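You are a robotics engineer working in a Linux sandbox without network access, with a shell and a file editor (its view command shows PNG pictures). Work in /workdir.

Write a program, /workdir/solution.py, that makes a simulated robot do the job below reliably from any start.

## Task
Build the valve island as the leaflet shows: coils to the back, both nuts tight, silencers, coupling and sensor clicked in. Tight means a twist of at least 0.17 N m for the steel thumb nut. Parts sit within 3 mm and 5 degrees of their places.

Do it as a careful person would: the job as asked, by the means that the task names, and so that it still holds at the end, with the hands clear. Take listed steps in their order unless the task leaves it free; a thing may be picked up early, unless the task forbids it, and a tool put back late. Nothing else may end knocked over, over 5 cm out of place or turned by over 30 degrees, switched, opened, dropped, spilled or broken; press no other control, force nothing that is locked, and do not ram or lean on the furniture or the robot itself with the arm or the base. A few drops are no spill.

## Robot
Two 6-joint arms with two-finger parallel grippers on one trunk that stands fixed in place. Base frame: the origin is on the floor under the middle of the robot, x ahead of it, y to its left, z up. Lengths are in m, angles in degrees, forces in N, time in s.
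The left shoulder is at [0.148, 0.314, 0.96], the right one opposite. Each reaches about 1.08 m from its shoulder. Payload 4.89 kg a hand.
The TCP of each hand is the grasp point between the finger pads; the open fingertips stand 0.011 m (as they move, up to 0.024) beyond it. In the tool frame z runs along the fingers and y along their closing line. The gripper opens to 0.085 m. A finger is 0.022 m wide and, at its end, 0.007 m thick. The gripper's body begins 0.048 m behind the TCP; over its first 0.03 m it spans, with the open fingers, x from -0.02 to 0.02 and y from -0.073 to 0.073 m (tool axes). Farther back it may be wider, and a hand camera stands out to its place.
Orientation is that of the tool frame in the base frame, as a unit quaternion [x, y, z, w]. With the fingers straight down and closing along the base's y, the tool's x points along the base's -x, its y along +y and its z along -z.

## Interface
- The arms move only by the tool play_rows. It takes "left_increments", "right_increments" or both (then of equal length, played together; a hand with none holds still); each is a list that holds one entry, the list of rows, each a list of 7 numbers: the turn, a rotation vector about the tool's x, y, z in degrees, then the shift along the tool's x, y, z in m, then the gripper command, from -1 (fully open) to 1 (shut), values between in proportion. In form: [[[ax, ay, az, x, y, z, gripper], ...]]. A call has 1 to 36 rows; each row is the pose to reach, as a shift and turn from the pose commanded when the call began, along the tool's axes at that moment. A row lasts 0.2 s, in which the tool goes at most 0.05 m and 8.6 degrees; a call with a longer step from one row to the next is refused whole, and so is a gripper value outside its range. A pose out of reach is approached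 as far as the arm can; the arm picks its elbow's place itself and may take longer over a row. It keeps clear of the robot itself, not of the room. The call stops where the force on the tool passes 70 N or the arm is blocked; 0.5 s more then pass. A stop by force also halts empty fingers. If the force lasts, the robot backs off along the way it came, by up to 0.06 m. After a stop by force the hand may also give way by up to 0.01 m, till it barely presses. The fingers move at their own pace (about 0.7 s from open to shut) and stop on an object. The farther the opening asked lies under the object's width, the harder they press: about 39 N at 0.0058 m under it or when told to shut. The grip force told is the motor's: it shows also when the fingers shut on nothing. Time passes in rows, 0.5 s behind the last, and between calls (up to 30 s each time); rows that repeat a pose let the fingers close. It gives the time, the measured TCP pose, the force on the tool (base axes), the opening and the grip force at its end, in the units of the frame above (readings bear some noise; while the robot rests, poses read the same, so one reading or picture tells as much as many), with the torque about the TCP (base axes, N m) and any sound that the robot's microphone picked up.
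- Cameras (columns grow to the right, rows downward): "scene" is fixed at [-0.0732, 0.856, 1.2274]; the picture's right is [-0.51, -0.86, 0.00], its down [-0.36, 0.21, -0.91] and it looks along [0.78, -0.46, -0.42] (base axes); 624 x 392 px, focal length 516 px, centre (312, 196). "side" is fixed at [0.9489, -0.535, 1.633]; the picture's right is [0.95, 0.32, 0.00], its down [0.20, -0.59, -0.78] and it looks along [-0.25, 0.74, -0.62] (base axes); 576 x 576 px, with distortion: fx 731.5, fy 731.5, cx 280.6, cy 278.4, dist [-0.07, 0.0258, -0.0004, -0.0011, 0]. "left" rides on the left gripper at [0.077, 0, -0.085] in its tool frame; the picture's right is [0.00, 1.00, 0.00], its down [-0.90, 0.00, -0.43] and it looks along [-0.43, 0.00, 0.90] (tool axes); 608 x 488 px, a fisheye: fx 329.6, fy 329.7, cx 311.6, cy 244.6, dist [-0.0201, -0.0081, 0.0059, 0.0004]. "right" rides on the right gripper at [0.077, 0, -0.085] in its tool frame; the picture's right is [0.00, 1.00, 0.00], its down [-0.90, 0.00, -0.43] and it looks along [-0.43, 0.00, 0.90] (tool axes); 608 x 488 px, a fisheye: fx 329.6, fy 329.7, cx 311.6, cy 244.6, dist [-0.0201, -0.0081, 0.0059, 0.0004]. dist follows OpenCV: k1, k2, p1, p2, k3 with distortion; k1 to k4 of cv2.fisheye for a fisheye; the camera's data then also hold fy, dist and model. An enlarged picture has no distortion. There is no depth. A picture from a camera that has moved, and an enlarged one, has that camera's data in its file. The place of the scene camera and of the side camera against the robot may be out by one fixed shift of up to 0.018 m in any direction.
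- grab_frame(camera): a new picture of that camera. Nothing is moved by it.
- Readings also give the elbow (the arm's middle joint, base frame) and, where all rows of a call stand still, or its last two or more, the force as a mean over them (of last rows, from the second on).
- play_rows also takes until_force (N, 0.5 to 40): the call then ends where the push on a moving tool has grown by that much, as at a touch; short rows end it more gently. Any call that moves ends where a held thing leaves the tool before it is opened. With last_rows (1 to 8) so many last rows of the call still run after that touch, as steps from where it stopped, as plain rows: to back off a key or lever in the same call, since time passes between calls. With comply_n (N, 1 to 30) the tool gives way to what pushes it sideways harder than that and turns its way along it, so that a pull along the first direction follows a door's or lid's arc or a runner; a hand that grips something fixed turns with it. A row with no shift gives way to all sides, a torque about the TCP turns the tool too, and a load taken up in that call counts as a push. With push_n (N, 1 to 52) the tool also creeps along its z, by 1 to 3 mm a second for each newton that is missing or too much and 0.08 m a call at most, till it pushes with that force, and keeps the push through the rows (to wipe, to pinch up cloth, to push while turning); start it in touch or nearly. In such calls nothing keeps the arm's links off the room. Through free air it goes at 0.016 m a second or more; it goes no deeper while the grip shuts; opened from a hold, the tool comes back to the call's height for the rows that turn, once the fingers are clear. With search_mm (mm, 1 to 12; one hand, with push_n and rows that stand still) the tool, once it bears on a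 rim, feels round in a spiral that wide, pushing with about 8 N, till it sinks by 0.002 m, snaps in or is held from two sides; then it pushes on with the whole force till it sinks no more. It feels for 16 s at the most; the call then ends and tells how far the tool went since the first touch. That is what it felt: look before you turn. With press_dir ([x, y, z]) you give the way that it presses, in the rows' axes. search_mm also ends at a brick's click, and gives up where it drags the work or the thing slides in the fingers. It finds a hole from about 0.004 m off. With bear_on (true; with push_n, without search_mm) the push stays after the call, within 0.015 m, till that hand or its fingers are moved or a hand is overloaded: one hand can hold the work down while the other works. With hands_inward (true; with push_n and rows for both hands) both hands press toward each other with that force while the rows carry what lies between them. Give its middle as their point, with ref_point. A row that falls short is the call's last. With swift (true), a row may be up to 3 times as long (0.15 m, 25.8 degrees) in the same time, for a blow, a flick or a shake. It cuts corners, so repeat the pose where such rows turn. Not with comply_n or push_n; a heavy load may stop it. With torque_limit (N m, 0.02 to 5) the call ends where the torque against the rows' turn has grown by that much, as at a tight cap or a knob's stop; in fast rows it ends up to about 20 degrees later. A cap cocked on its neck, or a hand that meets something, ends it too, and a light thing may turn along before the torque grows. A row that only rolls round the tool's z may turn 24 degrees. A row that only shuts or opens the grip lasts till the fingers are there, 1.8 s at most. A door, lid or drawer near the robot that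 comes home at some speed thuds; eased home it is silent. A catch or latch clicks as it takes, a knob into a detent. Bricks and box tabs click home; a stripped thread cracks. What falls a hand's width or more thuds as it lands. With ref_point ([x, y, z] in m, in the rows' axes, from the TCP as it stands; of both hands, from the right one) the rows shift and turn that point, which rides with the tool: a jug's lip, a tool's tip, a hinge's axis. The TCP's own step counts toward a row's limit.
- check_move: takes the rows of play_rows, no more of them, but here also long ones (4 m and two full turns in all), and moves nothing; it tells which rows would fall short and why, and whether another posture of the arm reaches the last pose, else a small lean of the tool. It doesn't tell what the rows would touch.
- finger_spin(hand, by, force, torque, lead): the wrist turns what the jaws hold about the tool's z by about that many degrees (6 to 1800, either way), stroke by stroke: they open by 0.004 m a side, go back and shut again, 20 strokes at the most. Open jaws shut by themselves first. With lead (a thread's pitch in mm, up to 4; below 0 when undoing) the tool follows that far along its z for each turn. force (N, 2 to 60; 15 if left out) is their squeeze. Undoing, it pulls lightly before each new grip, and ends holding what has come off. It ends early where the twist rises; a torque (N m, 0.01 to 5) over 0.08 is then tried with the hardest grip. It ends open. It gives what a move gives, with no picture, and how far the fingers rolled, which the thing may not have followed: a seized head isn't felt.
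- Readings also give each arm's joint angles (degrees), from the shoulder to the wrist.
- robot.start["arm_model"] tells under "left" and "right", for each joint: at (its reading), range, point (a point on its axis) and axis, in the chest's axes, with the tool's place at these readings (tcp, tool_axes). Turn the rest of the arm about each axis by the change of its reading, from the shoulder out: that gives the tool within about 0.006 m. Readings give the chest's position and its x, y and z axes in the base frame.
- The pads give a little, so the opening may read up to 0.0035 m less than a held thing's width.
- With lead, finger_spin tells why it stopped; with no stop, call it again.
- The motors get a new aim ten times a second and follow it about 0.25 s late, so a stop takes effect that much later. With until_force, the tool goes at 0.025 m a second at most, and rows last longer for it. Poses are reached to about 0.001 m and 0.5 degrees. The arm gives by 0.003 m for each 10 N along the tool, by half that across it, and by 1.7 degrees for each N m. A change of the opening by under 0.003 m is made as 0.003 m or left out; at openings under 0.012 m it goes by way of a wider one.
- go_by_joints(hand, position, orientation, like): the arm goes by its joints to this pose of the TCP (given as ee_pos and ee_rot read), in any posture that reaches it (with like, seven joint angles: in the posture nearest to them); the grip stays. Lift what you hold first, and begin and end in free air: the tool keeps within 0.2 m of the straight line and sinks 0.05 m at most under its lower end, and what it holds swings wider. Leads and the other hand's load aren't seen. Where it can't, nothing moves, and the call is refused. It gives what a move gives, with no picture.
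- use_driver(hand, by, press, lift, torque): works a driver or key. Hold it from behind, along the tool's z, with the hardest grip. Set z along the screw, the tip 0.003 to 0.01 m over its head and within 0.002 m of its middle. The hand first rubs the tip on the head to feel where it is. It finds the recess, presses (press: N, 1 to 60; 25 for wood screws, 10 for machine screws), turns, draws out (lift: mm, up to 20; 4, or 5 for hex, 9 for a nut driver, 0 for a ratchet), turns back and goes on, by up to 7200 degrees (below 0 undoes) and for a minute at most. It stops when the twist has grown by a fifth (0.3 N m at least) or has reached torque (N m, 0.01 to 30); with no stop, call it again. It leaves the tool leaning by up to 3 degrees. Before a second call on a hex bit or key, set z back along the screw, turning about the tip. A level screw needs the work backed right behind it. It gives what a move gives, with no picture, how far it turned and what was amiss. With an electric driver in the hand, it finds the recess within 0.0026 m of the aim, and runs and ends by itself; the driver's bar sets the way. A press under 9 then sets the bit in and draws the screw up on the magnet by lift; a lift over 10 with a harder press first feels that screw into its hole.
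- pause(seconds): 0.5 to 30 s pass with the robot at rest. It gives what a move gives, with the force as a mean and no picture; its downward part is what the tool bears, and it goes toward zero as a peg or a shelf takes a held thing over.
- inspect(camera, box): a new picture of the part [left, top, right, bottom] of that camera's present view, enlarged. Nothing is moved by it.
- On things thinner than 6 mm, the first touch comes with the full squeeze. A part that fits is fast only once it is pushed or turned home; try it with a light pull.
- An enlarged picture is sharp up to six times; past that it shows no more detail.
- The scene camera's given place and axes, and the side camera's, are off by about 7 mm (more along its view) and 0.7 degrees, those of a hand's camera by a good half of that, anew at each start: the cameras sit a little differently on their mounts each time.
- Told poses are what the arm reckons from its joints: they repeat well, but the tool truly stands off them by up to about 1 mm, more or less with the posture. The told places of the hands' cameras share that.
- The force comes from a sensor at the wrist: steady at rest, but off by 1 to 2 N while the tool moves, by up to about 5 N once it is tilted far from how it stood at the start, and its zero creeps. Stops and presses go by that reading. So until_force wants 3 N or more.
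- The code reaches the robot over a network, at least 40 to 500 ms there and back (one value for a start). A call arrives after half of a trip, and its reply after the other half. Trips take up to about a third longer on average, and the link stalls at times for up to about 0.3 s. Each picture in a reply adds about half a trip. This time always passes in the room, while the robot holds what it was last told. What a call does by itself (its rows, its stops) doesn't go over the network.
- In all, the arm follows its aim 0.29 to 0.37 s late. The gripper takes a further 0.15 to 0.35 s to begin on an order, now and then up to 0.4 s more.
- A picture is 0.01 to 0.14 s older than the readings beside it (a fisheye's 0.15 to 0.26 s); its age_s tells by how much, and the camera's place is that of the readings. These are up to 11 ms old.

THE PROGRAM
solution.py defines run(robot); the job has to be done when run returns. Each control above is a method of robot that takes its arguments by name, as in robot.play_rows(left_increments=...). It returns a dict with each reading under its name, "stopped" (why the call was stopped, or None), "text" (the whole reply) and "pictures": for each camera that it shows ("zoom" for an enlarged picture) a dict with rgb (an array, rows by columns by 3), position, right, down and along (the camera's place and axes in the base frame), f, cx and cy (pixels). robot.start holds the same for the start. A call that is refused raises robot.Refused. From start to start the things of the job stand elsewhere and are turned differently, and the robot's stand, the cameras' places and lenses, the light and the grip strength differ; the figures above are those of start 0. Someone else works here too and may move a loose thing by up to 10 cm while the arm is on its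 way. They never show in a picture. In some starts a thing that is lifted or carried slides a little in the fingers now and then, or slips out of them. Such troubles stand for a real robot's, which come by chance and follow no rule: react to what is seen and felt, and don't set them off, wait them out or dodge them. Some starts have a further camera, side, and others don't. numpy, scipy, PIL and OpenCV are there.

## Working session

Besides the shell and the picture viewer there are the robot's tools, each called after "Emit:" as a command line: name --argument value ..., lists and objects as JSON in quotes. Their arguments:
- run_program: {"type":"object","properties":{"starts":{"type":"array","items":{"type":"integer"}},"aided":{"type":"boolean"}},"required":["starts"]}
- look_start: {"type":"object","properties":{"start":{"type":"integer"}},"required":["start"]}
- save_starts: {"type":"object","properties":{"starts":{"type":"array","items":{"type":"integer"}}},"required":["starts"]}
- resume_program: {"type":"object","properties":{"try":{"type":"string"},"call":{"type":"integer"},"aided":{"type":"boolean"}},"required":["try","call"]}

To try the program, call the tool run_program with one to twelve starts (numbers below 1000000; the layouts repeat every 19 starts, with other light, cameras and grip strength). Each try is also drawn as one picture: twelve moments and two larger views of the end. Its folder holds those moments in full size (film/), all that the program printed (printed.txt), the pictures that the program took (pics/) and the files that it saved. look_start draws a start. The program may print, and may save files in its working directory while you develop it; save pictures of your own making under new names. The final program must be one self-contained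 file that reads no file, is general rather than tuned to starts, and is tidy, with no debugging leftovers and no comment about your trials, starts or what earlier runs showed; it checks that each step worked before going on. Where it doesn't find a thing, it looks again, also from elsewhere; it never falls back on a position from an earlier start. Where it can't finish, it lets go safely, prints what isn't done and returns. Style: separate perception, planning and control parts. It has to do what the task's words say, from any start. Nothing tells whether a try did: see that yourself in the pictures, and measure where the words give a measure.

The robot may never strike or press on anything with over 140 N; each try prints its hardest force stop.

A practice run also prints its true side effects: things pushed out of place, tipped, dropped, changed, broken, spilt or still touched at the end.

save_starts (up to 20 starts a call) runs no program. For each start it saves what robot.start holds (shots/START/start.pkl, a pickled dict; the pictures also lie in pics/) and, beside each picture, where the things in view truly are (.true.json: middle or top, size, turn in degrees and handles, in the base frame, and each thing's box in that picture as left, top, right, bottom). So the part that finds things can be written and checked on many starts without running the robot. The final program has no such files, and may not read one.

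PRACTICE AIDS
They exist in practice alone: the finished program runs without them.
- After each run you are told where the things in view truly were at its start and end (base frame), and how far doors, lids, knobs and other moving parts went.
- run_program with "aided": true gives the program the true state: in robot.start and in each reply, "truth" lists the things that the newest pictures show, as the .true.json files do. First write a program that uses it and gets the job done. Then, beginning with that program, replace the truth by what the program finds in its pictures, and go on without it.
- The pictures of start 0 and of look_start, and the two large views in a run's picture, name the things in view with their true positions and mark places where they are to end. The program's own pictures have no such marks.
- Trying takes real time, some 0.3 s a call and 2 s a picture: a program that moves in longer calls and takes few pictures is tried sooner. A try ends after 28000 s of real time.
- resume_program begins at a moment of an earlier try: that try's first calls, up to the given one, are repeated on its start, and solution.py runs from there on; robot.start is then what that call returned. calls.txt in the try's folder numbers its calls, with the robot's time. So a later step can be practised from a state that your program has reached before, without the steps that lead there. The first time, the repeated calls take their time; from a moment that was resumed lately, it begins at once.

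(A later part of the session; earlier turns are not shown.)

Emit:
run_program --starts '[1,4,6,9]'

```text
start 1: the program crashed; ended at 7 s after 3 calls; force stops 0; side effects: none; picture: runs/006_start1/film.png
truly, at the start (base frame, m): valve gasket middle [0.483, 0.503, 0.722], turned -60.0 degrees; blue valve middle [0.724, 0.318, 0.74], turned 43.0 degrees; valve gasket middle [0.559, 0.447, 0.736], turned -29.0 degrees; red valve middle [0.439, 0.577, 0.74], turned -133.0 degrees; valve gasket middle [0.59, 0.404, 0.736], turned -45.0 degrees; yellow valve middle [0.996, 0.454, 0.74], turned -140.0 degrees; valve gasket middle [0.666, 0.357, 0.722], turned -37.0 degrees; green valve middle [0.582, 0.854, 0.74], turned -39.0 degrees; hold down bar middle [0.742, 0.571, 0.725], turned -50.0 degrees; steel thumb nut middle [0.793, 0.244, 0.728], turned -161.0 degrees; steel thumb nut middle [0.812, 0.3, 0.728], turned 41.0 degrees; exhaust silencer middle [0.784, 0.33, 0.741], turned 104.0 degrees; exhaust silencer middle [0.934, 0.331, 0.741], turned -123.0 degrees; supply coupling middle [0.435, 0.668, 0.739], turned -122.0 degrees; pressure sensor middle [0.503, 0.633, 0.742], turned 18.0 degrees; clamp arm middle [0.308, 0.725, 0.727], turned -45.0 degrees
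truly, at the end (base frame, m): valve gasket middle [0.483, 0.503, 0.722], turned -60.0 degrees; blue valve middle [0.724, 0.318, 0.74], turned 43.0 degrees; valve gasket middle [0.559, 0.447, 0.736], turned -29.0 degrees; red valve middle [0.439, 0.577, 0.74], turned -133.0 degrees; valve gasket middle [0.59, 0.404, 0.736], turned -45.0 degrees; yellow valve middle [0.996, 0.454, 0.74], turned -140.0 degrees; valve gasket middle [0.666, 0.357, 0.722], turned -37.0 degrees; green valve middle [0.582, 0.854, 0.74], turned -39.0 degrees; hold down bar middle [0.742, 0.571, 0.725], turned -50.0 degrees; steel thumb nut middle [0.793, 0.244, 0.728], turned -161.0 degrees; steel thumb nut middle [0.812, 0.3, 0.728], turned 41.0 degrees; exhaust silencer middle [0.784, 0.33, 0.741], turned 104.0 degrees; exhaust silencer middle [0.934, 0.331, 0.741], turned -123.0 degrees; supply coupling middle [0.435, 0.668, 0.739], turned -122.0 degrees; pressure sensor middle [0.503, 0.633, 0.742], turned 18.0 degrees; leaflet middle [0.824, 0.687, 0.863], turned -47.0 degrees
guess [664.7 518.5 754. ] yaw -42.0 tilt 0.0
Traceback (most recent call last):
  File "solution.py", line 809, in run
    fit=lock_on_manifold(v,M,30*MM if i==0 else 20*MM); print(desc(fit.pose),round(fit.support,2),v.f)
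  File "solution.py", line 584, in lock_on_manifold
    edge, _, seen = scores(view, MANIFOLD, pose, shifts, 2.5 * MM)
                    ~~~~~~^^^^^^^^^^^^^^^^^^^^^^^^^^^^^^^^^^^^^^^^
  File "solution.py", line 527, in scores
    colour = sum((sample(view.likeness(name), uv[:, names == name]) * weights[:, names == name]).sum(1)
             ~~~^^^^^^^^^^^^^^^^^^^^^^^^^^^^^^^^^^^^^^^^^^^^^^^^^^^^^^^^^^^^^^^^^^^^^^^^^^^^^^^^^^^^^^^
  File "solution.py", line 527, in <genexpr>
    colour = sum((sample(view.likeness(name), uv[:, names == name]) * weights[:, names == name]).sum(1)
                         ~~~~~~~~~~~~~^^^^^^
  File "solution.py", line 403, in likeness
    self._maps[name] = COLOURS[name](*self.chroma).astype(np.float32)
                       ~~~~~~~^^^^^^
KeyError: 'steel'

start 4: the program crashed; ended at 8 s after 3 calls; force stops 0; side effects: none; picture: runs/006_start4/film.png
truly, at the start (base frame, m): valve gasket middle [0.447, 0.437, 0.725], turned -47.0 degrees; blue valve middle [0.716, 0.245, 0.74], turned -80.0 degrees; valve gasket middle [0.482, 0.369, 0.736], turned -52.0 degrees; red valve middle [0.38, 0.579, 0.74], turned -67.0 degrees; valve gasket middle [0.524, 0.338, 0.736], turned -49.0 degrees; yellow valve middle [0.634, 0.157, 0.74], turned 47.0 degrees; valve gasket middle [0.557, 0.253, 0.722], turned -58.0 degrees; green valve middle [0.359, 0.681, 0.74], turned -27.0 degrees; hold down bar middle [0.706, 0.519, 0.725], turned -46.0 degrees; steel thumb nut middle [0.816, 0.221, 0.728], turned 123.0 degrees; steel thumb nut middle [0.639, 0.519, 0.728], turned 88.0 degrees; exhaust silencer middle [0.59, 0.532, 0.749], turned 50.0 degrees; exhaust silencer middle [0.619, 0.322, 0.741], turned 128.0 degrees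; supply coupling middle [0.394, 0.463, 0.739], turned -103.0 degrees; pressure sensor middle [0.426, 0.51, 0.742], turned 56.0 degrees; clamp arm middle [0.237, 0.654, 0.727], turned -45.0 degrees
truly, at the end (base frame, m): valve gasket middle [0.447, 0.437, 0.725], turned -47.0 degrees; blue valve middle [0.716, 0.245, 0.74], turned -80.0 degrees; valve gasket middle [0.482, 0.369, 0.736], turned -52.0 degrees; red valve middle [0.38, 0.579, 0.74], turned -67.0 degrees; valve gasket middle [0.524, 0.338, 0.736], turned -49.0 degrees; yellow valve middle [0.634, 0.157, 0.74], turned 47.0 degrees; valve gasket middle [0.557, 0.253, 0.722], turned -58.0 degrees; green valve middle [0.359, 0.681, 0.74], turned -27.0 degrees; hold down bar middle [0.706, 0.519, 0.725], turned -46.0 degrees; steel thumb nut middle [0.816, 0.221, 0.728], turned 123.0 degrees; steel thumb nut middle [0.639, 0.519, 0.728], turned 88.0 degrees; exhaust silencer middle [0.59, 0.532, 0.749], turned 50.0 degrees; exhaust silencer middle [0.619, 0.322, 0.741], turned 128.0 degrees; supply coupling middle [0.394, 0.463, 0.739], turned -103.0 degrees; pressure sensor middle [0.426, 0.51, 0.742], turned 56.0 degrees; leaflet middle [0.789, 0.58, 0.863], turned -44.0 degrees
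guess [603.5 444.  754. ] yaw -45.0 tilt 0.0
Traceback (most recent call last):
  File "solution.py", line 809, in run
    fit=lock_on_manifold(v,M,30*MM if i==0 else 20*MM); print(desc(fit.pose),round(fit.support,2),v.f)
  File "solution.py", line 584, in lock_on_manifold
    edge, _, seen = scores(view, MANIFOLD, pose, shifts, 2.5 * MM)
                    ~~~~~~^^^^^^^^^^^^^^^^^^^^^^^^^^^^^^^^^^^^^^^^
  File "solution.py", line 527, in scores
    colour = sum((sample(view.likeness(name), uv[:, names == name]) * weights[:, names == name]).sum(1)
             ~~~^^^^^^^^^^^^^^^^^^^^^^^^^^^^^^^^^^^^^^^^^^^^^^^^^^^^^^^^^^^^^^^^^^^^^^^^^^^^^^^^^^^^^^^
  File "solution.py", line 527, in <genexpr>
    colour = sum((sample(view.likeness(name), uv[:, names == name]) * weights[:, names == name]).sum(1)
                         ~~~~~~~~~~~~~^^^^^^
  File "solution.py", line 403, in likeness
    self._maps[name] = COLOURS[name](*self.chroma).astype(np.float32)
                       ~~~~~~~^^^^^^
KeyError: 'black'

start 6: the program crashed; ended at 8 s after 3 calls; force stops 0; side effects: none; picture: runs/006_start6/film.png
truly, at the start (base frame, m): valve gasket middle [0.503, 0.467, 0.735], turned -48.0 degrees; blue valve middle [0.803, 0.313, 0.74], turned 168.0 degrees; valve gasket middle [0.537, 0.424, 0.735], turned -47.0 degrees; red valve middle [0.493, 0.626, 0.74], turned -15.0 degrees; valve gasket middle [0.601, 0.416, 0.736], turned -44.0 degrees; yellow valve middle [0.689, 0.31, 0.74], turned 69.0 degrees; valve gasket middle [0.626, 0.368, 0.736], turned -45.0 degrees; green valve middle [0.383, 0.565, 0.74], turned 56.0 degrees; hold down bar middle [0.708, 0.623, 0.725], turned -44.0 degrees; steel thumb nut middle [0.703, 0.382, 0.728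], turned 24.0 degrees; steel thumb nut middle [0.791, 0.196, 0.728], turned -179.0 degrees; exhaust silencer middle [0.879, 0.378, 0.741], turned 165.0 degrees; exhaust silencer middle [0.909, 0.313, 0.741], turned 29.0 degrees; supply coupling middle [0.48, 0.724, 0.73], turned 129.0 degrees; pressure sensor middle [0.442, 0.509, 0.742], turned -81.0 degrees; clamp arm middle [0.308, 0.725, 0.727], turned -45.0 degrees
truly, at the end (base frame, m): valve gasket middle [0.503, 0.467, 0.735], turned -48.0 degrees; blue valve middle [0.803, 0.313, 0.74], turned 168.0 degrees; valve gasket middle [0.537, 0.424, 0.735], turned -47.0 degrees; red valve middle [0.493, 0.626, 0.74], turned -15.0 degrees; valve gasket middle [0.601, 0.416, 0.736], turned -44.0 degrees; yellow valve middle [0.689, 0.31, 0.74], turned 69.0 degrees; valve gasket middle [0.626, 0.368, 0.736], turned -45.0 degrees; green valve middle [0.383, 0.565, 0.74], turned 56.0 degrees; hold down bar middle [0.708, 0.623, 0.725], turned -44.0 degrees; steel thumb nut middle [0.703, 0.382, 0.728], turned 24.0 degrees; steel thumb nut middle [0.791, 0.196, 0.728], turned -179.0 degrees; exhaust silencer middle [0.879, 0.378, 0.741], turned 165.0 degrees; exhaust silencer middle [0.909, 0.313, 0.741], turned 29.0 degrees; supply coupling middle [0.48, 0.724, 0.73], turned 129.0 degrees; pressure sensor middle [0.442, 0.509, 0.742], turned -81.0 degrees; leaflet middle [0.849, 0.669, 0.863], turned -44.0 degrees
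guess [672.5 504.7 754. ] yaw -42.0 tilt 0.0
Traceback (most recent call last):
  File "solution.py", line 809, in run
    fit=lock_on_manifold(v,M,30*MM if i==0 else 20*MM); print(desc(fit.pose),round(fit.support,2),v.f)
  File "solution.py", line 584, in lock_on_manifold
    edge, _, seen = scores(view, MANIFOLD, pose, shifts, 2.5 * MM)
                    ~~~~~~^^^^^^^^^^^^^^^^^^^^^^^^^^^^^^^^^^^^^^^^
  File "solution.py", line 527, in scores
    colour = sum((sample(view.likeness(name), uv[:, names == name]) * weights[:, names == name]).sum(1)
             ~~~^^^^^^^^^^^^^^^^^^^^^^^^^^^^^^^^^^^^^^^^^^^^^^^^^^^^^^^^^^^^^^^^^^^^^^^^^^^^^^^^^^^^^^^
  File "solution.py", line 527, in <genexpr>
    colour = sum((sample(view.likeness(name), uv[:, names == name]) * weights[:, names == name]).sum(1)
                         ~~~~~~~~~~~~~^^^^^^
  File "solution.py", line 403, in likeness
    self._maps[name] = COLOURS[name](*self.chroma).astype(np.float32)
                       ~~~~~~~^^^^^^
KeyError: 'black'

start 9: the program crashed; ended at 7 s after 3 calls; force stops 0; side effects: none; picture: runs/006_start9/film.png
truly, at the start (base frame, m): valve gasket middle [0.507, 0.453, 0.732], turned -38.0 degrees; blue valve middle [1.03, 0.423, 0.74], turned 134.0 degrees; valve gasket middle [0.575, 0.463, 0.732], turned -44.0 degrees; red valve middle [0.48, 0.59, 0.74], turned 111.0 degrees; valve gasket middle [0.585, 0.399, 0.736], turned -51.0 degrees; yellow valve middle [0.809, 0.326, 0.74], turned -38.0 degrees; valve gasket middle [0.63, 0.374, 0.736], turned -28.0 degrees; green valve middle [0.424, 0.736, 0.74], turned -9.0 degrees; hold down bar middle [0.762, 0.585, 0.725], turned -45.0 degrees; steel thumb nut middle [0.819, 0.219, 0.728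], turned -9.0 degrees; steel thumb nut middle [0.892, 0.278, 0.728], turned -118.0 degrees; exhaust silencer middle [0.697, 0.307, 0.741], turned 89.0 degrees; exhaust silencer middle [0.946, 0.325, 0.741], turned 64.0 degrees; supply coupling middle [0.753, 0.521, 0.747], turned -49.0 degrees; pressure sensor middle [0.524, 0.682, 0.742], turned 179.0 degrees; clamp arm middle [0.308, 0.725, 0.727], turned -45.0 degrees
truly, at the end (base frame, m): valve gasket middle [0.507, 0.453, 0.732], turned -38.0 degrees; blue valve middle [1.03, 0.423, 0.74], turned 134.0 degrees; valve gasket middle [0.575, 0.463, 0.732], turned -44.0 degrees; red valve middle [0.48, 0.59, 0.74], turned 111.0 degrees; valve gasket middle [0.585, 0.399, 0.736], turned -51.0 degrees; yellow valve middle [0.809, 0.326, 0.74], turned -38.0 degrees; valve gasket middle [0.63, 0.374, 0.736], turned -28.0 degrees; green valve middle [0.424, 0.736, 0.74], turned -9.0 degrees; hold down bar middle [0.762, 0.585, 0.725], turned -45.0 degrees; steel thumb nut middle [0.819, 0.219, 0.728], turned -9.0 degrees; steel thumb nut middle [0.892, 0.278, 0.728], turned -118.0 degrees; exhaust silencer middle [0.697, 0.307, 0.741], turned 89.0 degrees; exhaust silencer middle [0.946, 0.325, 0.741], turned 64.0 degrees; supply coupling middle [0.753, 0.521, 0.747], turned -49.0 degrees; pressure sensor middle [0.524, 0.682, 0.742], turned 179.0 degrees; leaflet middle [0.874, 0.626, 0.863], turned -47.0 degrees
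guess [684.9 511.1 754. ] yaw -45.0 tilt 0.0
Traceback (most recent call last):
  File "solution.py", line 809, in run
    fit=lock_on_manifold(v,M,30*MM if i==0 else 20*MM); print(desc(fit.pose),round(fit.support,2),v.f)
  File "solution.py", line 584, in lock_on_manifold
    edge, _, seen = scores(view, MANIFOLD, pose, shifts, 2.5 * MM)
                    ~~~~~~^^^^^^^^^^^^^^^^^^^^^^^^^^^^^^^^^^^^^^^^
  File "solution.py", line 527, in scores
    colour = sum((sample(view.likeness(name), uv[:, names == name]) * weights[:, names == name]).sum(1)
             ~~~^^^^^^^^^^^^^^^^^^^^^^^^^^^^^^^^^^^^^^^^^^^^^^^^^^^^^^^^^^^^^^^^^^^^^^^^^^^^^^^^^^^^^^^
  File "solution.py", line 527, in <genexpr>
    colour = sum((sample(view.likeness(name), uv[:, names == name]) * weights[:, names == name]).sum(1)
                         ~~~~~~~~~~~~~^^^^^^
  File "solution.py", line 403, in likeness
    self._maps[name] = COLOURS[name](*self.chroma).astype(np.float32)
                       ~~~~~~~^^^^^^
KeyError: 'black'
```

```bash
cd /workdir && ls src dev && wc -l src/*.py dev/*.py && cat src/a_common.py src/b_shapes.py
```

```text
dev:
cal0.py
cal1.py
geo0.py
geo1.py
geo2.py
grip0.py
lib.py
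log.py
r1.py
t1.py
t2.py
t3.py
t4.py
x0.py

src:
a_common.py
b_shapes.py
c_view.py
d_find.py
f_reach.py
h_control.py
   84 src/a_common.py
  205 src/b_shapes.py
  236 src/c_view.py
   77 src/d_find.py
   82 src/f_reach.py
   85 src/h_control.py
   38 dev/cal0.py
   33 dev/cal1.py
   20 dev/geo0.py
   20 dev/geo1.py
   13 dev/geo2.py
   21 dev/grip0.py
   20 dev/lib.py
   12 dev/log.py
   25 dev/r1.py
   24 dev/t1.py
   27 dev/t2.py
   14 dev/t3.py
   10 dev/t4.py
   24 dev/x0.py
 1070 total
"""Builds the valve island of the leaflet with the left arm.

The file has five parts: shapes (what the kit and the hand look like), perception (fits the shapes
to pictures), planning (reach, clearance, grasps), control (moves the arm) and the job itself.
Poses are 4 x 4 matrices in the base frame; lengths are in metres unless marked as MM.
"""
from dataclasses import dataclass, field
from functools import cached_property, lru_cache

import cv2
import numpy as np
from scipy import ndimage
from scipy.optimize import least_squares
from scipy.spatial.transform import Rotation

MM = 0.001
DEG = np.pi / 180
UP = np.array([0.0, 0.0, 1.0])


class Trouble(Exception):
    """A step did not work out."""


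def unit(v):
    v = np.asarray(v, float)
    return v / np.maximum(np.linalg.norm(v, axis=-1, keepdims=True), 1e-12)


def frame(position=(0, 0, 0), rotation=None):
    pose = np.eye(4)
    pose[:3, 3] = position
    if rotation is not None:
        pose[:3, :3] = rotation
    return pose


def at_mm(x=0.0, y=0.0, z=0.0):
    return frame(np.array([x, y, z]) * MM)


def turn(axis, degrees):
    vector = np.eye(3)["xyz".index(axis)] * degrees * DEG
    return frame(rotation=cv2.Rodrigues(vector)[0])


def twist(six):
    return frame(six[:3], cv2.Rodrigues(np.asarray(six[3:6], float))[0])


def inverse(pose):
    return frame(-pose[:3, :3].T @ pose[:3, 3], pose[:3, :3].T)


def carry(pose, points):
    return np.asarray(points, float) @ pose[:3, :3].T + pose[:3, 3]


def shifted(pose, by):
    return frame(by) @ pose


def rotvec(pose):
    return Rotation.from_matrix(pose[:3, :3]).as_rotvec()


def gap(a, b):
    """Distance and angle (degrees) between two poses."""
    step = inverse(a) @ b
    return np.linalg.norm(step[:3, 3]), np.linalg.norm(rotvec(step)) / DEG


def blend(a, b, share):
    step = inverse(a) @ b
    return a @ twist(np.r_[step[:3, 3], rotvec(step)] * share)


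def angle_between(a, b):
    return np.arccos(np.clip(unit(a) @ unit(b), -1, 1)) / DEG


def heading(pose, axis=0):
    """The compass direction (degrees) of one of the pose's axes."""
    return np.arctan2(pose[1, axis], pose[0, axis]) / DEG
# ======================================================================================
# Shapes
# ======================================================================================

class Solid:
    """A convex prism or cone along z, given in MM. Colours are names known to View.likeness."""

    def __init__(self, outline, z0, z1, top=None, side=None, taper=1.0, smooth=False, holes=(), drawn=True):
        outline = np.asarray(outline, float) * MM
        middle = outline.mean(0)
        self.low = np.c_[outline, np.full(len(outline), z0 * MM)]
        self.high = np.c_[middle + (outline - middle) * taper, np.full(len(outline), z1 * MM)]
        self.top, self.side, self.smooth, self.drawn = top, side, smooth, drawn
        self.holes = np.reshape(holes, (-1, 3)) * MM
        self.normals = unit(np.cross(np.roll(self.low, -1, 0) - self.low, self.high - self.low))
        self.planes = np.vstack([np.c_[self.normals, -np.sum(self.normals * self.low, 1)],
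                                 [0, 0, 1, -z1 * MM], [0, 0, -1, z0 * MM]])
        self.corners = np.vstack([self.low, self.high])
        self.centre = (self.corners.max(0) + self.corners.min(0)) / 2
        self.half = np.ptp(self.corners, axis=0) / 2

    def distance(self, points):
        """Signed distance of the points from the solid's bounding box or cylinder."""
        d = np.abs(points - self.centre)
        if len(self.low) > 4:
            d = np.stack([np.hypot(d[..., 0], d[..., 1]) - self.half[:2].max(), d[..., 2] - self.half[2]], -1)
        else:
            d = d - self.half
        return np.linalg.norm(np.maximum(d, 0), axis=-1) + np.minimum(d.max(-1), 0)

    def edge_samples(self, step):
        """Rows of: point, tangent, the normals of both faces, whether the edge is sharp, length."""
        rows = []

        def line(a, b, one, other, sharp):
            length = np.linalg.norm(b - a)
            count = max(1, round(length / step))
            for share in (np.arange(count) + 0.5) / count:
                rows.append(np.r_[a + (b - a) * share, (b - a) / length, one, other, sharp, length / count])

        for i, normal in enumerate(self.normals):
            line(self.low[i], self.high[i], normal, self.normals[i - 1], not self.smooth)
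            for ring, face in ((self.low, -UP), (self.high, UP)):
                line(ring[i], ring[(i + 1) % len(ring)], normal, face, True)
        for x, y, radius in self.holes:
            for ring, face in ((self.low, -UP), (self.high, UP)):
                rim = np.c_[circle(radius, 16) + [x, y], np.full(16, ring[0, 2])]
                for i in range(16):
                    rows.append(np.r_[rim[i], unit(rim[(i + 1) % 16] - rim[i - 1]), face, face, 1, step])
        return rows

    def face_samples(self, step):
        """Tuples of: point, normal, area, colour."""
        rows = []
        for i, normal in enumerate(self.normals):
            j = (i + 1) % len(self.low)
            width, height = np.linalg.norm(self.low[j] - self.low[i]), 2 * self.half[2]
            across, along = max(1, round(width / step)), max(1, round(height / step))
            for a in (np.arange(across) + 0.5) / across:
                foot, head = self.low[i] * (1 - a) + self.low[j] * a, self.high[i] * (1 - a) + self.high[j] * a
                for b in (np.arange(along) + 0.5) / along:
                    rows.append((foot * (1 - b) + head * b, normal, width * height / across / along, self.side))
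        counts = np.maximum(2, np.round(2 * self.half[:2] / step)).astype(int)
        xs, ys = (c + h * ((2 * np.arange(n) + 1) / n - 1) for c, h, n in zip(self.centre, self.half, counts))
        for ring, face in ((self.low, -UP), (self.high, UP)):
            for point in (np.array([x, y, ring[0, 2]]) for x in xs for y in ys):
                inside = (self.planes[:-2] @ np.r_[point, 1] < -0.5 * MM).all()
                if inside and all(np.hypot(*(point[:2] - hole[:2])) > hole[2] + MM for hole in self.holes):
                    rows.append((point, face, 4 * self.half[0] * self.half[1] / counts.prod(), self.top))
        return rows


def circle(radius, corners):
    angles = np.arange(corners) * 2 * np.pi / corners
    return radius * np.c_[np.cos(angles), np.sin(angles)]


def box(x0, x1, y0, y1, z0, z1, top=None, side=None, **more):
    return Solid([(x0, y0), (x1, y0), (x1, y1), (x0, y1)], z0, z1, top, side, **more)


def rod(radius, z0, z1, top=None, side=None, at=(0, 0), corners=24, **more):
    return Solid(circle(radius, corners) + at, z0, z1, top, side, smooth=corners > 12, **more)


class Shape:
    """A rigid thing made of solids."""

    def __init__(self, solids, step=2 * MM):
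        self.solids, self.step = solids, step
        self.corners = np.vstack([s.corners for s in solids])
        self.centre = (self.corners.max(0) + self.corners.min(0)) / 2
        self.radius = np.linalg.norm(self.corners - self.centre, axis=1).max()

    @cached_property
    def _edges(self):
        return np.array([row for s in self.solids if s.drawn for row in s.edge_samples(self.step)])

    @cached_property
    def _faces(self):
        return [np.array(column) for column in zip(*(r for s in self.solids for r in s.face_samples(2 * self.step)))]

    @cached_property
    def skin(self):
        """Points all over the surface."""
        return np.vstack([self._faces[0], self.corners])

    def distance(self, points):
        return np.min([s.distance(points) for s in self.solids], axis=0)

    def hides(self, points, eye):
        """Which of the points the shape covers as seen from the eye (all in the shape's frame)."""
        hidden = np.zeros(len(points), bool)
        for solid in self.solids:
            outside = points @ solid.planes[:, :3].T + solid.planes[:, 3] + 0.1 * MM
            slope = (eye - points) @ solid.planes[:, :3].T
            crossing = -outside / np.where(np.abs(slope) < 1e-12, 1e-12, slope)
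            enter = np.where(slope <= -1e-12, crossing, 0).max(1)
            leave = np.where(slope > -1e-12, crossing, 1).min(1)
            hidden |= np.maximum(enter, 0) < np.minimum(leave, 1)
        return hidden

    def edges(self, eye):
        """Points, tangents and lengths of the edge pieces that show from the eye."""
        e = self._edges
        one, other = (np.sum(e[:, k:k + 3] * (eye - e[:, :3]), 1) > 0 for k in (6, 9))
        e = e[(one != other) | (one & other & (e[:, 12] > 0))]
        e = e[~self.hides(e[:, :3], eye)]
        return e[:, :3], e[:, 3:6], e[:, 13]

    def faces(self, eye):
        """Points, seen areas and colours of the coloured face pieces that show from the eye."""
        points, normals, areas, colours = self._faces
        facing = np.sum(normals * unit(eye - points), 1)
        keep = np.flatnonzero((facing > 0.15) & colours.astype(bool))
        keep = keep[~self.hides(points[keep], eye)]
        return points[keep], (areas * facing)[keep], colours[keep]


# The manifold's frame: the middle of its top face, x from the air inlet to the exhaust, y to the back.
STATIONS = (-67.5, -22.5, 22.5, 67.5)
STUDS = (-108, 108)
PORTS = {"sensor": (-142.5, 22, 4.3), "coupling": (-142.5, -22, 7.4),
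         "back silencer": (142.5, 22, 5.4), "front silencer": (142.5, -22, 5.4)}
BENCH = -34
STEM = 13
STUD_TOP = 64
PIN_TOP = 14

MANIFOLD = Shape(
    [box(-161.6, 161.6, -40, 40, -0.01, 0, "steel", holes=[(x, 0, 4.2) for x in STATIONS] + list(PORTS.values())),
     box(-161.6, 161.6, -40, 40, -26, 0, drawn=False),
     box(-164, 164, -57.5, 57.5, BENCH, -26, "black", drawn=False)]
    + [rod(3, 0, STUD_TOP, at=(x, 0), corners=14, drawn=False) for x in STUDS]
    + [rod(3, 0, PIN_TOP, at=(x, y), corners=14, drawn=False) for x in STATIONS for y in (-22, 22)], step=5 * MM)

# The gasket rack and the two empty holders are screwed to the bench round the manifold.
FIXTURES = Shape(
    [box(-118, 79, -160, -120, BENCH, BENCH + 3)]
    + [box(x - 6, x + 6, -160, -120, BENCH, BENCH + 14) for x in (-97.5, -45.5, 6.5, 58.5)]
    + [box(-298, -203, 55, 93, BENCH, BENCH + 17), box(-313, -188, 55, 93, BENCH, BENCH + 3),
       box(200, 290, 74, 112, BENCH, BENCH + 17), box(185, 305, 74, 112, BENCH, BENCH + 3)], step=4 * MM)

GASKET = Shape([box(-11, 11, -31, 31, 0, 4, "orange", "orange", holes=[(0, -22, 3.6), (0, 0, 5), (0, 22, 3.6)])])
BAR = Shape([box(-122, 122, -9, 9, 0, 10, "black", "black", holes=[(x, 0, 3.8) for x in STUDS])], step=3 * MM)
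NUT = Shape([rod(12.5, 4, 16, "steel", corners=12, holes=[(0, 0, 3.6)]), rod(10.75, 0, 4)], step=1.5 * MM)


def valve_shape(colour):
    return Shape([box(-10.9, 10.9, -30.9, 30.9, 0, 14), box(-10.6, 10.6, -30.6, 30.6, 14, 33.8, colour, colour),
                  box(-9.7, 9.7, 31, 49.5, 5.3, 39.7, "black", "black"), rod(2.6, 39.7, 41, at=(0, 40.3), corners=14)])


def fitting_shape(stem, hexagon, head, with_hexagon):
    """A push-in fitting. Without the hexagon's edges it looks the same however it is turned."""
    radius, top, colour = hexagon
    return Shape([rod(stem - 1, 0, 1.2, drawn=False), rod(stem, 1.2, STEM, None, colour),
                  rod(radius, STEM, top, None, colour, corners=6, drawn=with_hexagon), *head], step=1.5 * MM)


SILENCER = (4.9, (9, 16.5, "brass"), [rod(8, 16.5, 39, None, "brass"), rod(8, 39, 42, "brass", "brass", taper=0.75)])
SENSOR = (3.9, (11, 17.5, "brass"), [rod(10.5, 17.5, 41, None, "black"), rod(10.5, 41, 44, "black", "black", taper=0.81)])
COUPLING = (6.9, (11.5, 19.3, None), [rod(9.5, 19.3, 38, "white", "white", holes=[(0, 0, 5.5)])])


def fingertip(opening):
    """How far the fingertips stand beyond the TCP: the fingers swing forward as they close."""
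    return np.sqrt(0.05715 ** 2 - (opening / 2 - 0.0055) ** 2) - 0.0329


@lru_cache(maxsize=None)
def hand_shape(opening_mm):
    """The gripper and its camera in the tool frame."""
    tip, w = fingertip(opening_mm * MM) / MM, opening_mm / 2
    solids = [box(-16, 16, -42, 42, -103, -49), rod(38, -160, -103), box(-56, -36, -15, 15, -123, -84),
              box(37, 100, -15, 15, -128, -84)]
    for s in (-1, 1):
        for half_width, y0, y1, z0, z1 in ((11, w, w + 7, tip - 38, tip), (7, w + 7, w + 13.5, tip - 42, tip - 6),
                                           (15, w + 1, w + 15, tip - 52, tip - 38),
                                           (14, w + 13, w + 32, tip - 60, tip - 43),
                                           (20, 6, w + 12, -84, tip - 52),
                                           (14, w + 20, max(w + 33, 45 + w / 2), tip - 75, tip - 58),
                                           (14, 30, 64 + w / 4, -96, tip - 75)):
            solids.append(box(-half_width, half_width, *sorted((s * y0, s * y1)), z0, z1))
    return Shape(solids)
```

```bash
cd /workdir && cat src/c_view.py src/d_find.py
```

```text
# ======================================================================================
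# Perception: pictures, and shapes fitted to them
# ======================================================================================

class Camera:
    """Where a camera sits on its carrier, and its colour balance; both are refined during the job."""

    def __init__(self, mount):
        self.mount = mount
        self.gains = np.ones(3)


def told_camera_pose(picture):
    axes = np.column_stack([picture["right"], picture["down"], picture["along"]])
    return frame(picture["position"], Rotation.from_matrix(axes).as_matrix())


def sample(image, uv):
    """The image's values at pixel places of any shape; zero outside."""
    flat = uv.reshape(-1, 2).astype(np.float32)
    grid = np.pad(flat, ((0, -len(flat) % 1024 + 1024), (0, 0))).reshape(-1, 1024, 2)
    values = cv2.remap(image, grid, None, cv2.INTER_LINEAR, borderMode=cv2.BORDER_CONSTANT)
    return values.reshape(-1, *image.shape[2:])[:len(flat)].reshape(*uv.shape[:-1], *image.shape[2:])


def ramp(x, zero, one):
    return np.clip((x - zero) / (one - zero), 0, 1)


class View:
    """One picture, taken by a camera whose carrier (the tool, or the room) had the given pose."""

    def __init__(self, picture, camera, carrier, opening=None):
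        self.picture, self.camera, self.carrier, self.opening = picture, camera, carrier, opening
        self.rgb = np.asarray(picture["rgb"])
        self.f = picture["f"]
        self._maps = {}

    @property
    def pose(self):
        return self.carrier @ self.camera.mount

    @property
    def eye(self):
        return self.pose[:3, 3]

    def pixels(self, local):
        """Pixel places of points given in the camera's frame."""
        flat = local[..., :2] / np.maximum(local[..., 2:], 1e-4)
        if self.picture.get("model") == "fisheye":
            radius = np.maximum(np.linalg.norm(flat, axis=-1, keepdims=True), 1e-9)
            theta = np.arctan(radius)
            flat = flat / radius * theta * (1 + sum(k * theta ** (2 * i + 2) for i, k in enumerate(self.picture["dist"])))
        return flat * self.f + [self.picture["cx"], self.picture["cy"]]

    def project(self, points):
        return self.pixels(carry(inverse(self.pose), points))

    def scale(self, point):
        """Pixels to the metre at that point."""
        return self.f / np.linalg.norm(point - self.eye)

    def silhouette(self, shape, pose):
        mask = np.zeros(self.rgb.shape[:2], np.uint8)
        to_camera = inverse(self.pose) @ pose
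        for solid in shape.solids:
            local = carry(to_camera, solid.corners)
            if local[:, 2].min() > 0.01:
                cv2.fillConvexPoly(mask, cv2.convexHull(self.pixels(local).round().astype(np.int32)), 1)
        return mask

    @cached_property
    def inside(self):
        mask = np.zeros(self.rgb.shape[:2], np.float32)
        mask[4:-4, 4:-4] = ndimage.maximum_filter(self.rgb.max(2), 5)[4:-4, 4:-4] > 0
        return ndimage.minimum_filter(mask, 5)

    @cached_property
    def clear(self):
        """One where the picture shows the room and not the hand itself."""
        if self.opening is None:
            return self.inside
        hand = self.silhouette(hand_shape(round(self.opening / MM)), self.carrier)
        return self.inside * (1 - ndimage.maximum_filter(hand, 1 + 2 * round(self.f * 0.02)))

    @cached_property
    def tones(self):
        return cv2.GaussianBlur(np.log(self.rgb.astype(np.float32) + 25), (0, 0), 0.9)

    @cached_property
    def colour(self):
        """Balanced red, green and blue."""
        return cv2.GaussianBlur(self.rgb.astype(np.float32), (0, 0), 1.0) * self.camera.gains.astype(np.float32)

    def directions(self, level):
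        """Edge directions (as doubled angles, of length one on a clear edge) of the picture shrunk by 2 ** level."""
        if level not in self._maps:
            small = self.tones
            for _ in range(level):
                small = cv2.pyrDown(small)
            small = cv2.GaussianBlur(small, (0, 0), 0.6)
            gx, gy = (cv2.Sobel(small, cv2.CV_32F, *order) / 2.6 for order in ((1, 0), (0, 1)))
            xx, yy, xy = (gx * gx).sum(2), (gy * gy).sum(2), (gx * gy).sum(2)
            self._maps[level] = np.dstack([xx - yy, 2 * xy]) / (xx + yy + 0.2 ** 2)[..., None]
        return self._maps[level]

    def likeness(self, name):
        """How much each pixel looks like the named colour, from zero to one."""
        if name not in self._maps:
            self._maps[name] = COLOURS[name](*self.chroma).astype(np.float32)
        return self._maps[name]

    @cached_property
    def chroma(self):
        """Logarithms of red over green and of blue over green, and of the brightness against the bench's."""
        r, g, b = np.moveaxis(np.log(self.colour + 8), 2, 0)
        return r - g, b - g, np.log(self.colour.max(2) + 8) - np.log(108)

    def edge_offsets(self, uv, normals, reach):
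        """How far along each normal the nearest clear edge lies (pixels), and how clear it is."""
        steps = np.arange(-reach - 1, reach + 2)
        along = normals[:, ::-1] * [1, -1]
        profile = sum(sample(self.tones, (uv + k * along)[:, None] + steps[:, None] * normals[:, None])
                      for k in (-1.5, 0, 1.5)) / 3
        slope = np.linalg.norm(profile[:, 2:] - profile[:, :-2], axis=2)
        peaks = (slope[:, 1:-1] >= slope[:, 2:]) & (slope[:, 1:-1] > slope[:, :-2])
        merit = peaks * slope[:, 1:-1] / (slope[:, 1:-1] + 0.25) * np.exp(-(steps[2:-2] / reach) ** 2)
        best, rows = merit.argmax(1), np.arange(len(uv))
        before, peak, after = (slope[rows, best + k] for k in range(3))
        between = 0.5 * (before - after) / np.minimum(before - 2 * peak + after, -1e-6)
        clearness = ramp(peak, 0.03, 0.12) * (merit.max(1) > 0)
        return steps[2:-2][best] + np.clip(between, -0.5, 0.5), clearness


COLOURS = {}


def outline(view, shape, pose):
    """The shape's edges as the view should show them: points in the shape's frame, pixels, normals, lengths."""
    points, tangents, lengths = shape.edges(carry(inverse(pose), view.eye))
    uv = view.project(carry(pose, points))
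    along = (view.project(carry(pose, points + tangents * 1e-4)) - uv) / 1e-4
    return points, uv, unit(along)[:, ::-1] * [1, -1], lengths * np.linalg.norm(along, axis=1)


@dataclass
class EdgeMatch:
    """Points of a shape and the picture edges that were found for them."""
    view: View
    points: np.ndarray
    normals: np.ndarray
    found: np.ndarray
    weights: np.ndarray
    expected: float

    def misses(self, pose):
        return np.sum((self.view.project(carry(pose, self.points)) - self.found) * self.normals, 1)


def match_edges(view, shape, pose, reach, covers=(), held=False):
    """Looks for the shape's edges within reach (metres) of where they should be, but not behind the covers."""
    points, uv, normals, lengths = outline(view, shape, pose)
    keep = sample(view.inside if held else view.clear, uv) > 0.99
    for cover, cover_pose in covers:
        back = inverse(cover_pose)
        keep &= ~cover.hides(carry(back @ pose, points), carry(back, view.eye))
    scale = view.scale(carry(pose, shape.centre))
    offsets, clearness = view.edge_offsets(uv[keep], normals[keep], max(3, round(reach * scale)))
    shares = np.minimum(lengths[keep] / scale / shape.step, 1)
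    return EdgeMatch(view, points[keep], normals[keep], uv[keep] + offsets[:, None] * normals[keep],
                     clearness * shares, shares.sum())


@dataclass
class Fit:
    pose: np.ndarray
    support: float      # the share of the expected edges that the pictures show there
    edges: float        # how many edge pieces were in view


def refine(shape, pose, views, spread, reaches=(3 * MM, 2 * MM, MM, 0.5 * MM), prior=None, axes=None, **options):
    """Moves the shape onto the pictures' edges.

    spread tells how far it may leave the prior pose: along the three axes (MM) and about them (degrees).
    """
    prior = pose if prior is None else prior
    pivot = frame(carry(prior, shape.centre), None if axes is None else axes[:3, :3])
    relative = inverse(pivot) @ prior
    sigma = np.asarray(spread, float) * ([MM] * 3 + [DEG] * 3)
    start = inverse(pivot) @ pose @ inverse(relative)
    state = np.r_[start[:3, 3], rotvec(start)]

    def posed(six):
        return pivot @ twist(six) @ relative

    for reach in np.repeat(reaches, 2):
        matches = [match_edges(view, shape, posed(state), reach, **options) for view in views]
        scales = np.concatenate([np.full(len(m.points), m.view.scale(pivot[:3, 3])) for m in matches])
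        weights = np.concatenate([m.weights for m in matches])

        def misses(six):
            return np.concatenate([m.misses(posed(six)) for m in matches])

        miss = misses(state)
        slopes = np.stack([(misses(state + step) - miss) / 1e-5 for step in np.eye(6) * 1e-5], 1)
        noise = np.hypot(0.7, 0.2 * MM * scales)
        change = np.zeros(6)
        for width in (1.0, 0.6, 0.4, 0.3):
            w = weights / noise ** 2 / (1 + ((miss + slopes @ change) / np.maximum(width * reach * scales, 0.8)) ** 2) ** 2
            change = np.linalg.solve(slopes.T * w @ slopes / 4 + np.diag(sigma ** -2),
                                     -slopes.T * w @ miss / 4 - state / sigma ** 2)
        state = state + change
    close = np.abs(miss + slopes @ change) < np.maximum(1.0, 0.45 * MM * scales)
    expected = sum(m.expected for m in matches)
    return Fit(posed(state), (weights * close).sum() / max(expected, 1), expected)


def scores(view, shape, pose, shifts, blur, held=False):
    """For each shift of the shape: how well edges and colours agree with the picture, and how much is in view."""
    to_camera = inverse(view.pose)
    moved = np.asarray(shifts) @ to_camera[:3, :3].T
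    shown = view.inside if held else view.clear
    points, _, normals, lengths = outline(view, shape, pose)
    uv = view.pixels(carry(to_camera @ pose, points) + moved[:, None])
    level = int(np.clip(np.round(np.log2(blur * view.scale(carry(pose, shape.centre)) / 1.3)), 0, 4))
    doubled = np.c_[normals[:, 0] ** 2 - normals[:, 1] ** 2, 2 * normals[:, 0] * normals[:, 1]]
    weights = sample(shown, uv) * lengths
    agreement = np.sum(sample(view.directions(level), uv / 2 ** level) * doubled, 2)
    edge = (weights * agreement).sum(1) / np.maximum(weights.sum(1), 1e-6)
    seen = weights.sum(1) / max(lengths.sum(), 1e-6)
    points, areas, names = shape.faces(carry(inverse(pose), view.eye))
    uv = view.pixels(carry(to_camera @ pose, points) + moved[:, None])
    weights = sample(shown, uv) * areas
    colour = sum((sample(view.likeness(name), uv[:, names == name]) * weights[:, names == name]).sum(1)
                 for name in set(names)) / np.maximum(weights.sum(1), 1e-12)
    return edge, colour, seen
# ======================================================================================
# Perception: the manifold, the camera's mount and the loose parts
# ======================================================================================

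def manifold_guesses(views, bench_height, count=2):
    """Rough poses of the manifold, best first: a bright plate of its size with darker ground all round."""
    cell, cells = 5 * MM, 300
    offsets = (np.arange(cells) - cells / 2) * cell
    grid = np.stack([*np.meshgrid(offsets, offsets), np.zeros((cells, cells))], -1)
    middle = frame([0.6, 0.2, bench_height - BENCH * MM])
    flats, hits, guesses = [], [], []
    for view in views:
        uv = view.project(carry(middle, grid))
        seen, tone = sample(view.clear, uv), sample(view.tones[..., 0], uv)
        flats.append(np.dstack([seen, seen * tone, seen * tone ** 2]))
    for yaw in range(0, 180, 3):
        spin = cv2.getRotationMatrix2D((cells / 2, cells / 2), yaw, 1)
        merit = sum(plate_merit(cv2.warpAffine(flat, spin, (cells, cells))) for flat in flats)
        hits.append((merit.max(), middle @ turn("z", yaw) @ frame(grid[np.unravel_index(merit.argmax(), merit.shape)])))
    for _, pose in sorted(hits, key=lambda hit: -hit[0]):
        if len(guesses) < count and all(gap(pose, other)[0] > 0.12 for other in guesses):
            guesses.append(pose if pose[:2, 1] @ pose[:2, 3] > 0 else pose @ turn("z", 180))
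    return guesses


def plate_merit(flat):
    """Rates each cell of a top view (seen, tone, squared tone) as the middle of the manifold."""
    def patch(size, shift=(0, 0)):
        sums = np.roll(cv2.blur(flat, size), shift, (1, 0))
        seen = np.maximum(sums[..., 0], 1e-3)
        return sums[..., 1] / seen, sums[..., 2] / seen, seen

    top, square, seen = patch((61, 13))
    sides = [patch((61, 3), (0, s * 11)) for s in (-1, 1)] + [patch((4, 13), (s * 36, 0)) for s in (-1, 1)]
    contrast = np.min([np.where(part > 0.3, top - tone, 9) for tone, _, part in sides], 0)
    uneven = np.sqrt(np.maximum(square - top ** 2, 0))
    return np.clip(contrast - uneven, 0, 0.6) * seen * (seen > 0.5) * np.mean([side[2] for side in sides], 0)


def square_grid(half, step):
    offsets = np.arange(-round(half / step), round(half / step) + 1) * step
    return np.array([(x, y, 0) for x in offsets for y in offsets])


def lock_on_manifold(view, guess, reach):
    """The manifold as this one picture shows it, from a guess that may be off by reach (metres)."""
    shifts = square_grid(reach, 2.5 * MM)
    middle, towards = guess[:3, 3], view.eye - guess[:3, 3]
    hits = []
    for nearer in np.arange(-reach, reach + MM, 8 * MM):
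        for yaw in np.arange(-2, 3) * reach / (15 * MM):
            pose = frame(middle + unit(towards) * nearer, guess[:3, :3]) @ turn("z", yaw)
            edge, _, seen = scores(view, MANIFOLD, pose, shifts, 2.5 * MM)
            hits.append(((edge * seen).max(), shifted(pose, shifts[(edge * seen).argmax()])))
    best = sorted(hits, key=lambda hit: -hit[0])[:3]
    fits = [refine(MANIFOLD, pose, [view], (30, 30, 30, 1.5, 1.5, 5), (5 * MM, 3 * MM, 2 * MM, MM)) for _, pose in best]
    return max(fits, key=lambda fit: fit.support)


def calibrate(camera, views, poses):
    """Finds the camera's true mount, and returns the one manifold pose that agrees with all the views."""
    manifold = frame(np.mean([pose[:3, 3] for pose in poses], 0)) @ turn("z", heading(poses[0]))
    for _ in range(2):
        matches = [match_edges(view, MANIFOLD, pose, 1.5 * MM) for view, pose in zip(views, poses)]
        mount, start = camera.mount, manifold

        def misses(x):
            camera.mount = mount @ twist(x[:6])
            pose = start @ twist(np.r_[x[6:9], 0, 0, x[9]])
            return np.concatenate([m.misses(pose) * m.weights for m in matches] + [x[:6] * 50])

        x = least_squares(misses, np.zeros(10), x_scale=1e-3).x
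        x = least_squares(misses, x, x_scale=1e-3, loss="cauchy", f_scale=0.5).x
        misses(x)
        manifold = start @ twist(np.r_[x[6:9], 0, 0, x[9]])
        poses = [manifold] * len(views)
    return manifold
```

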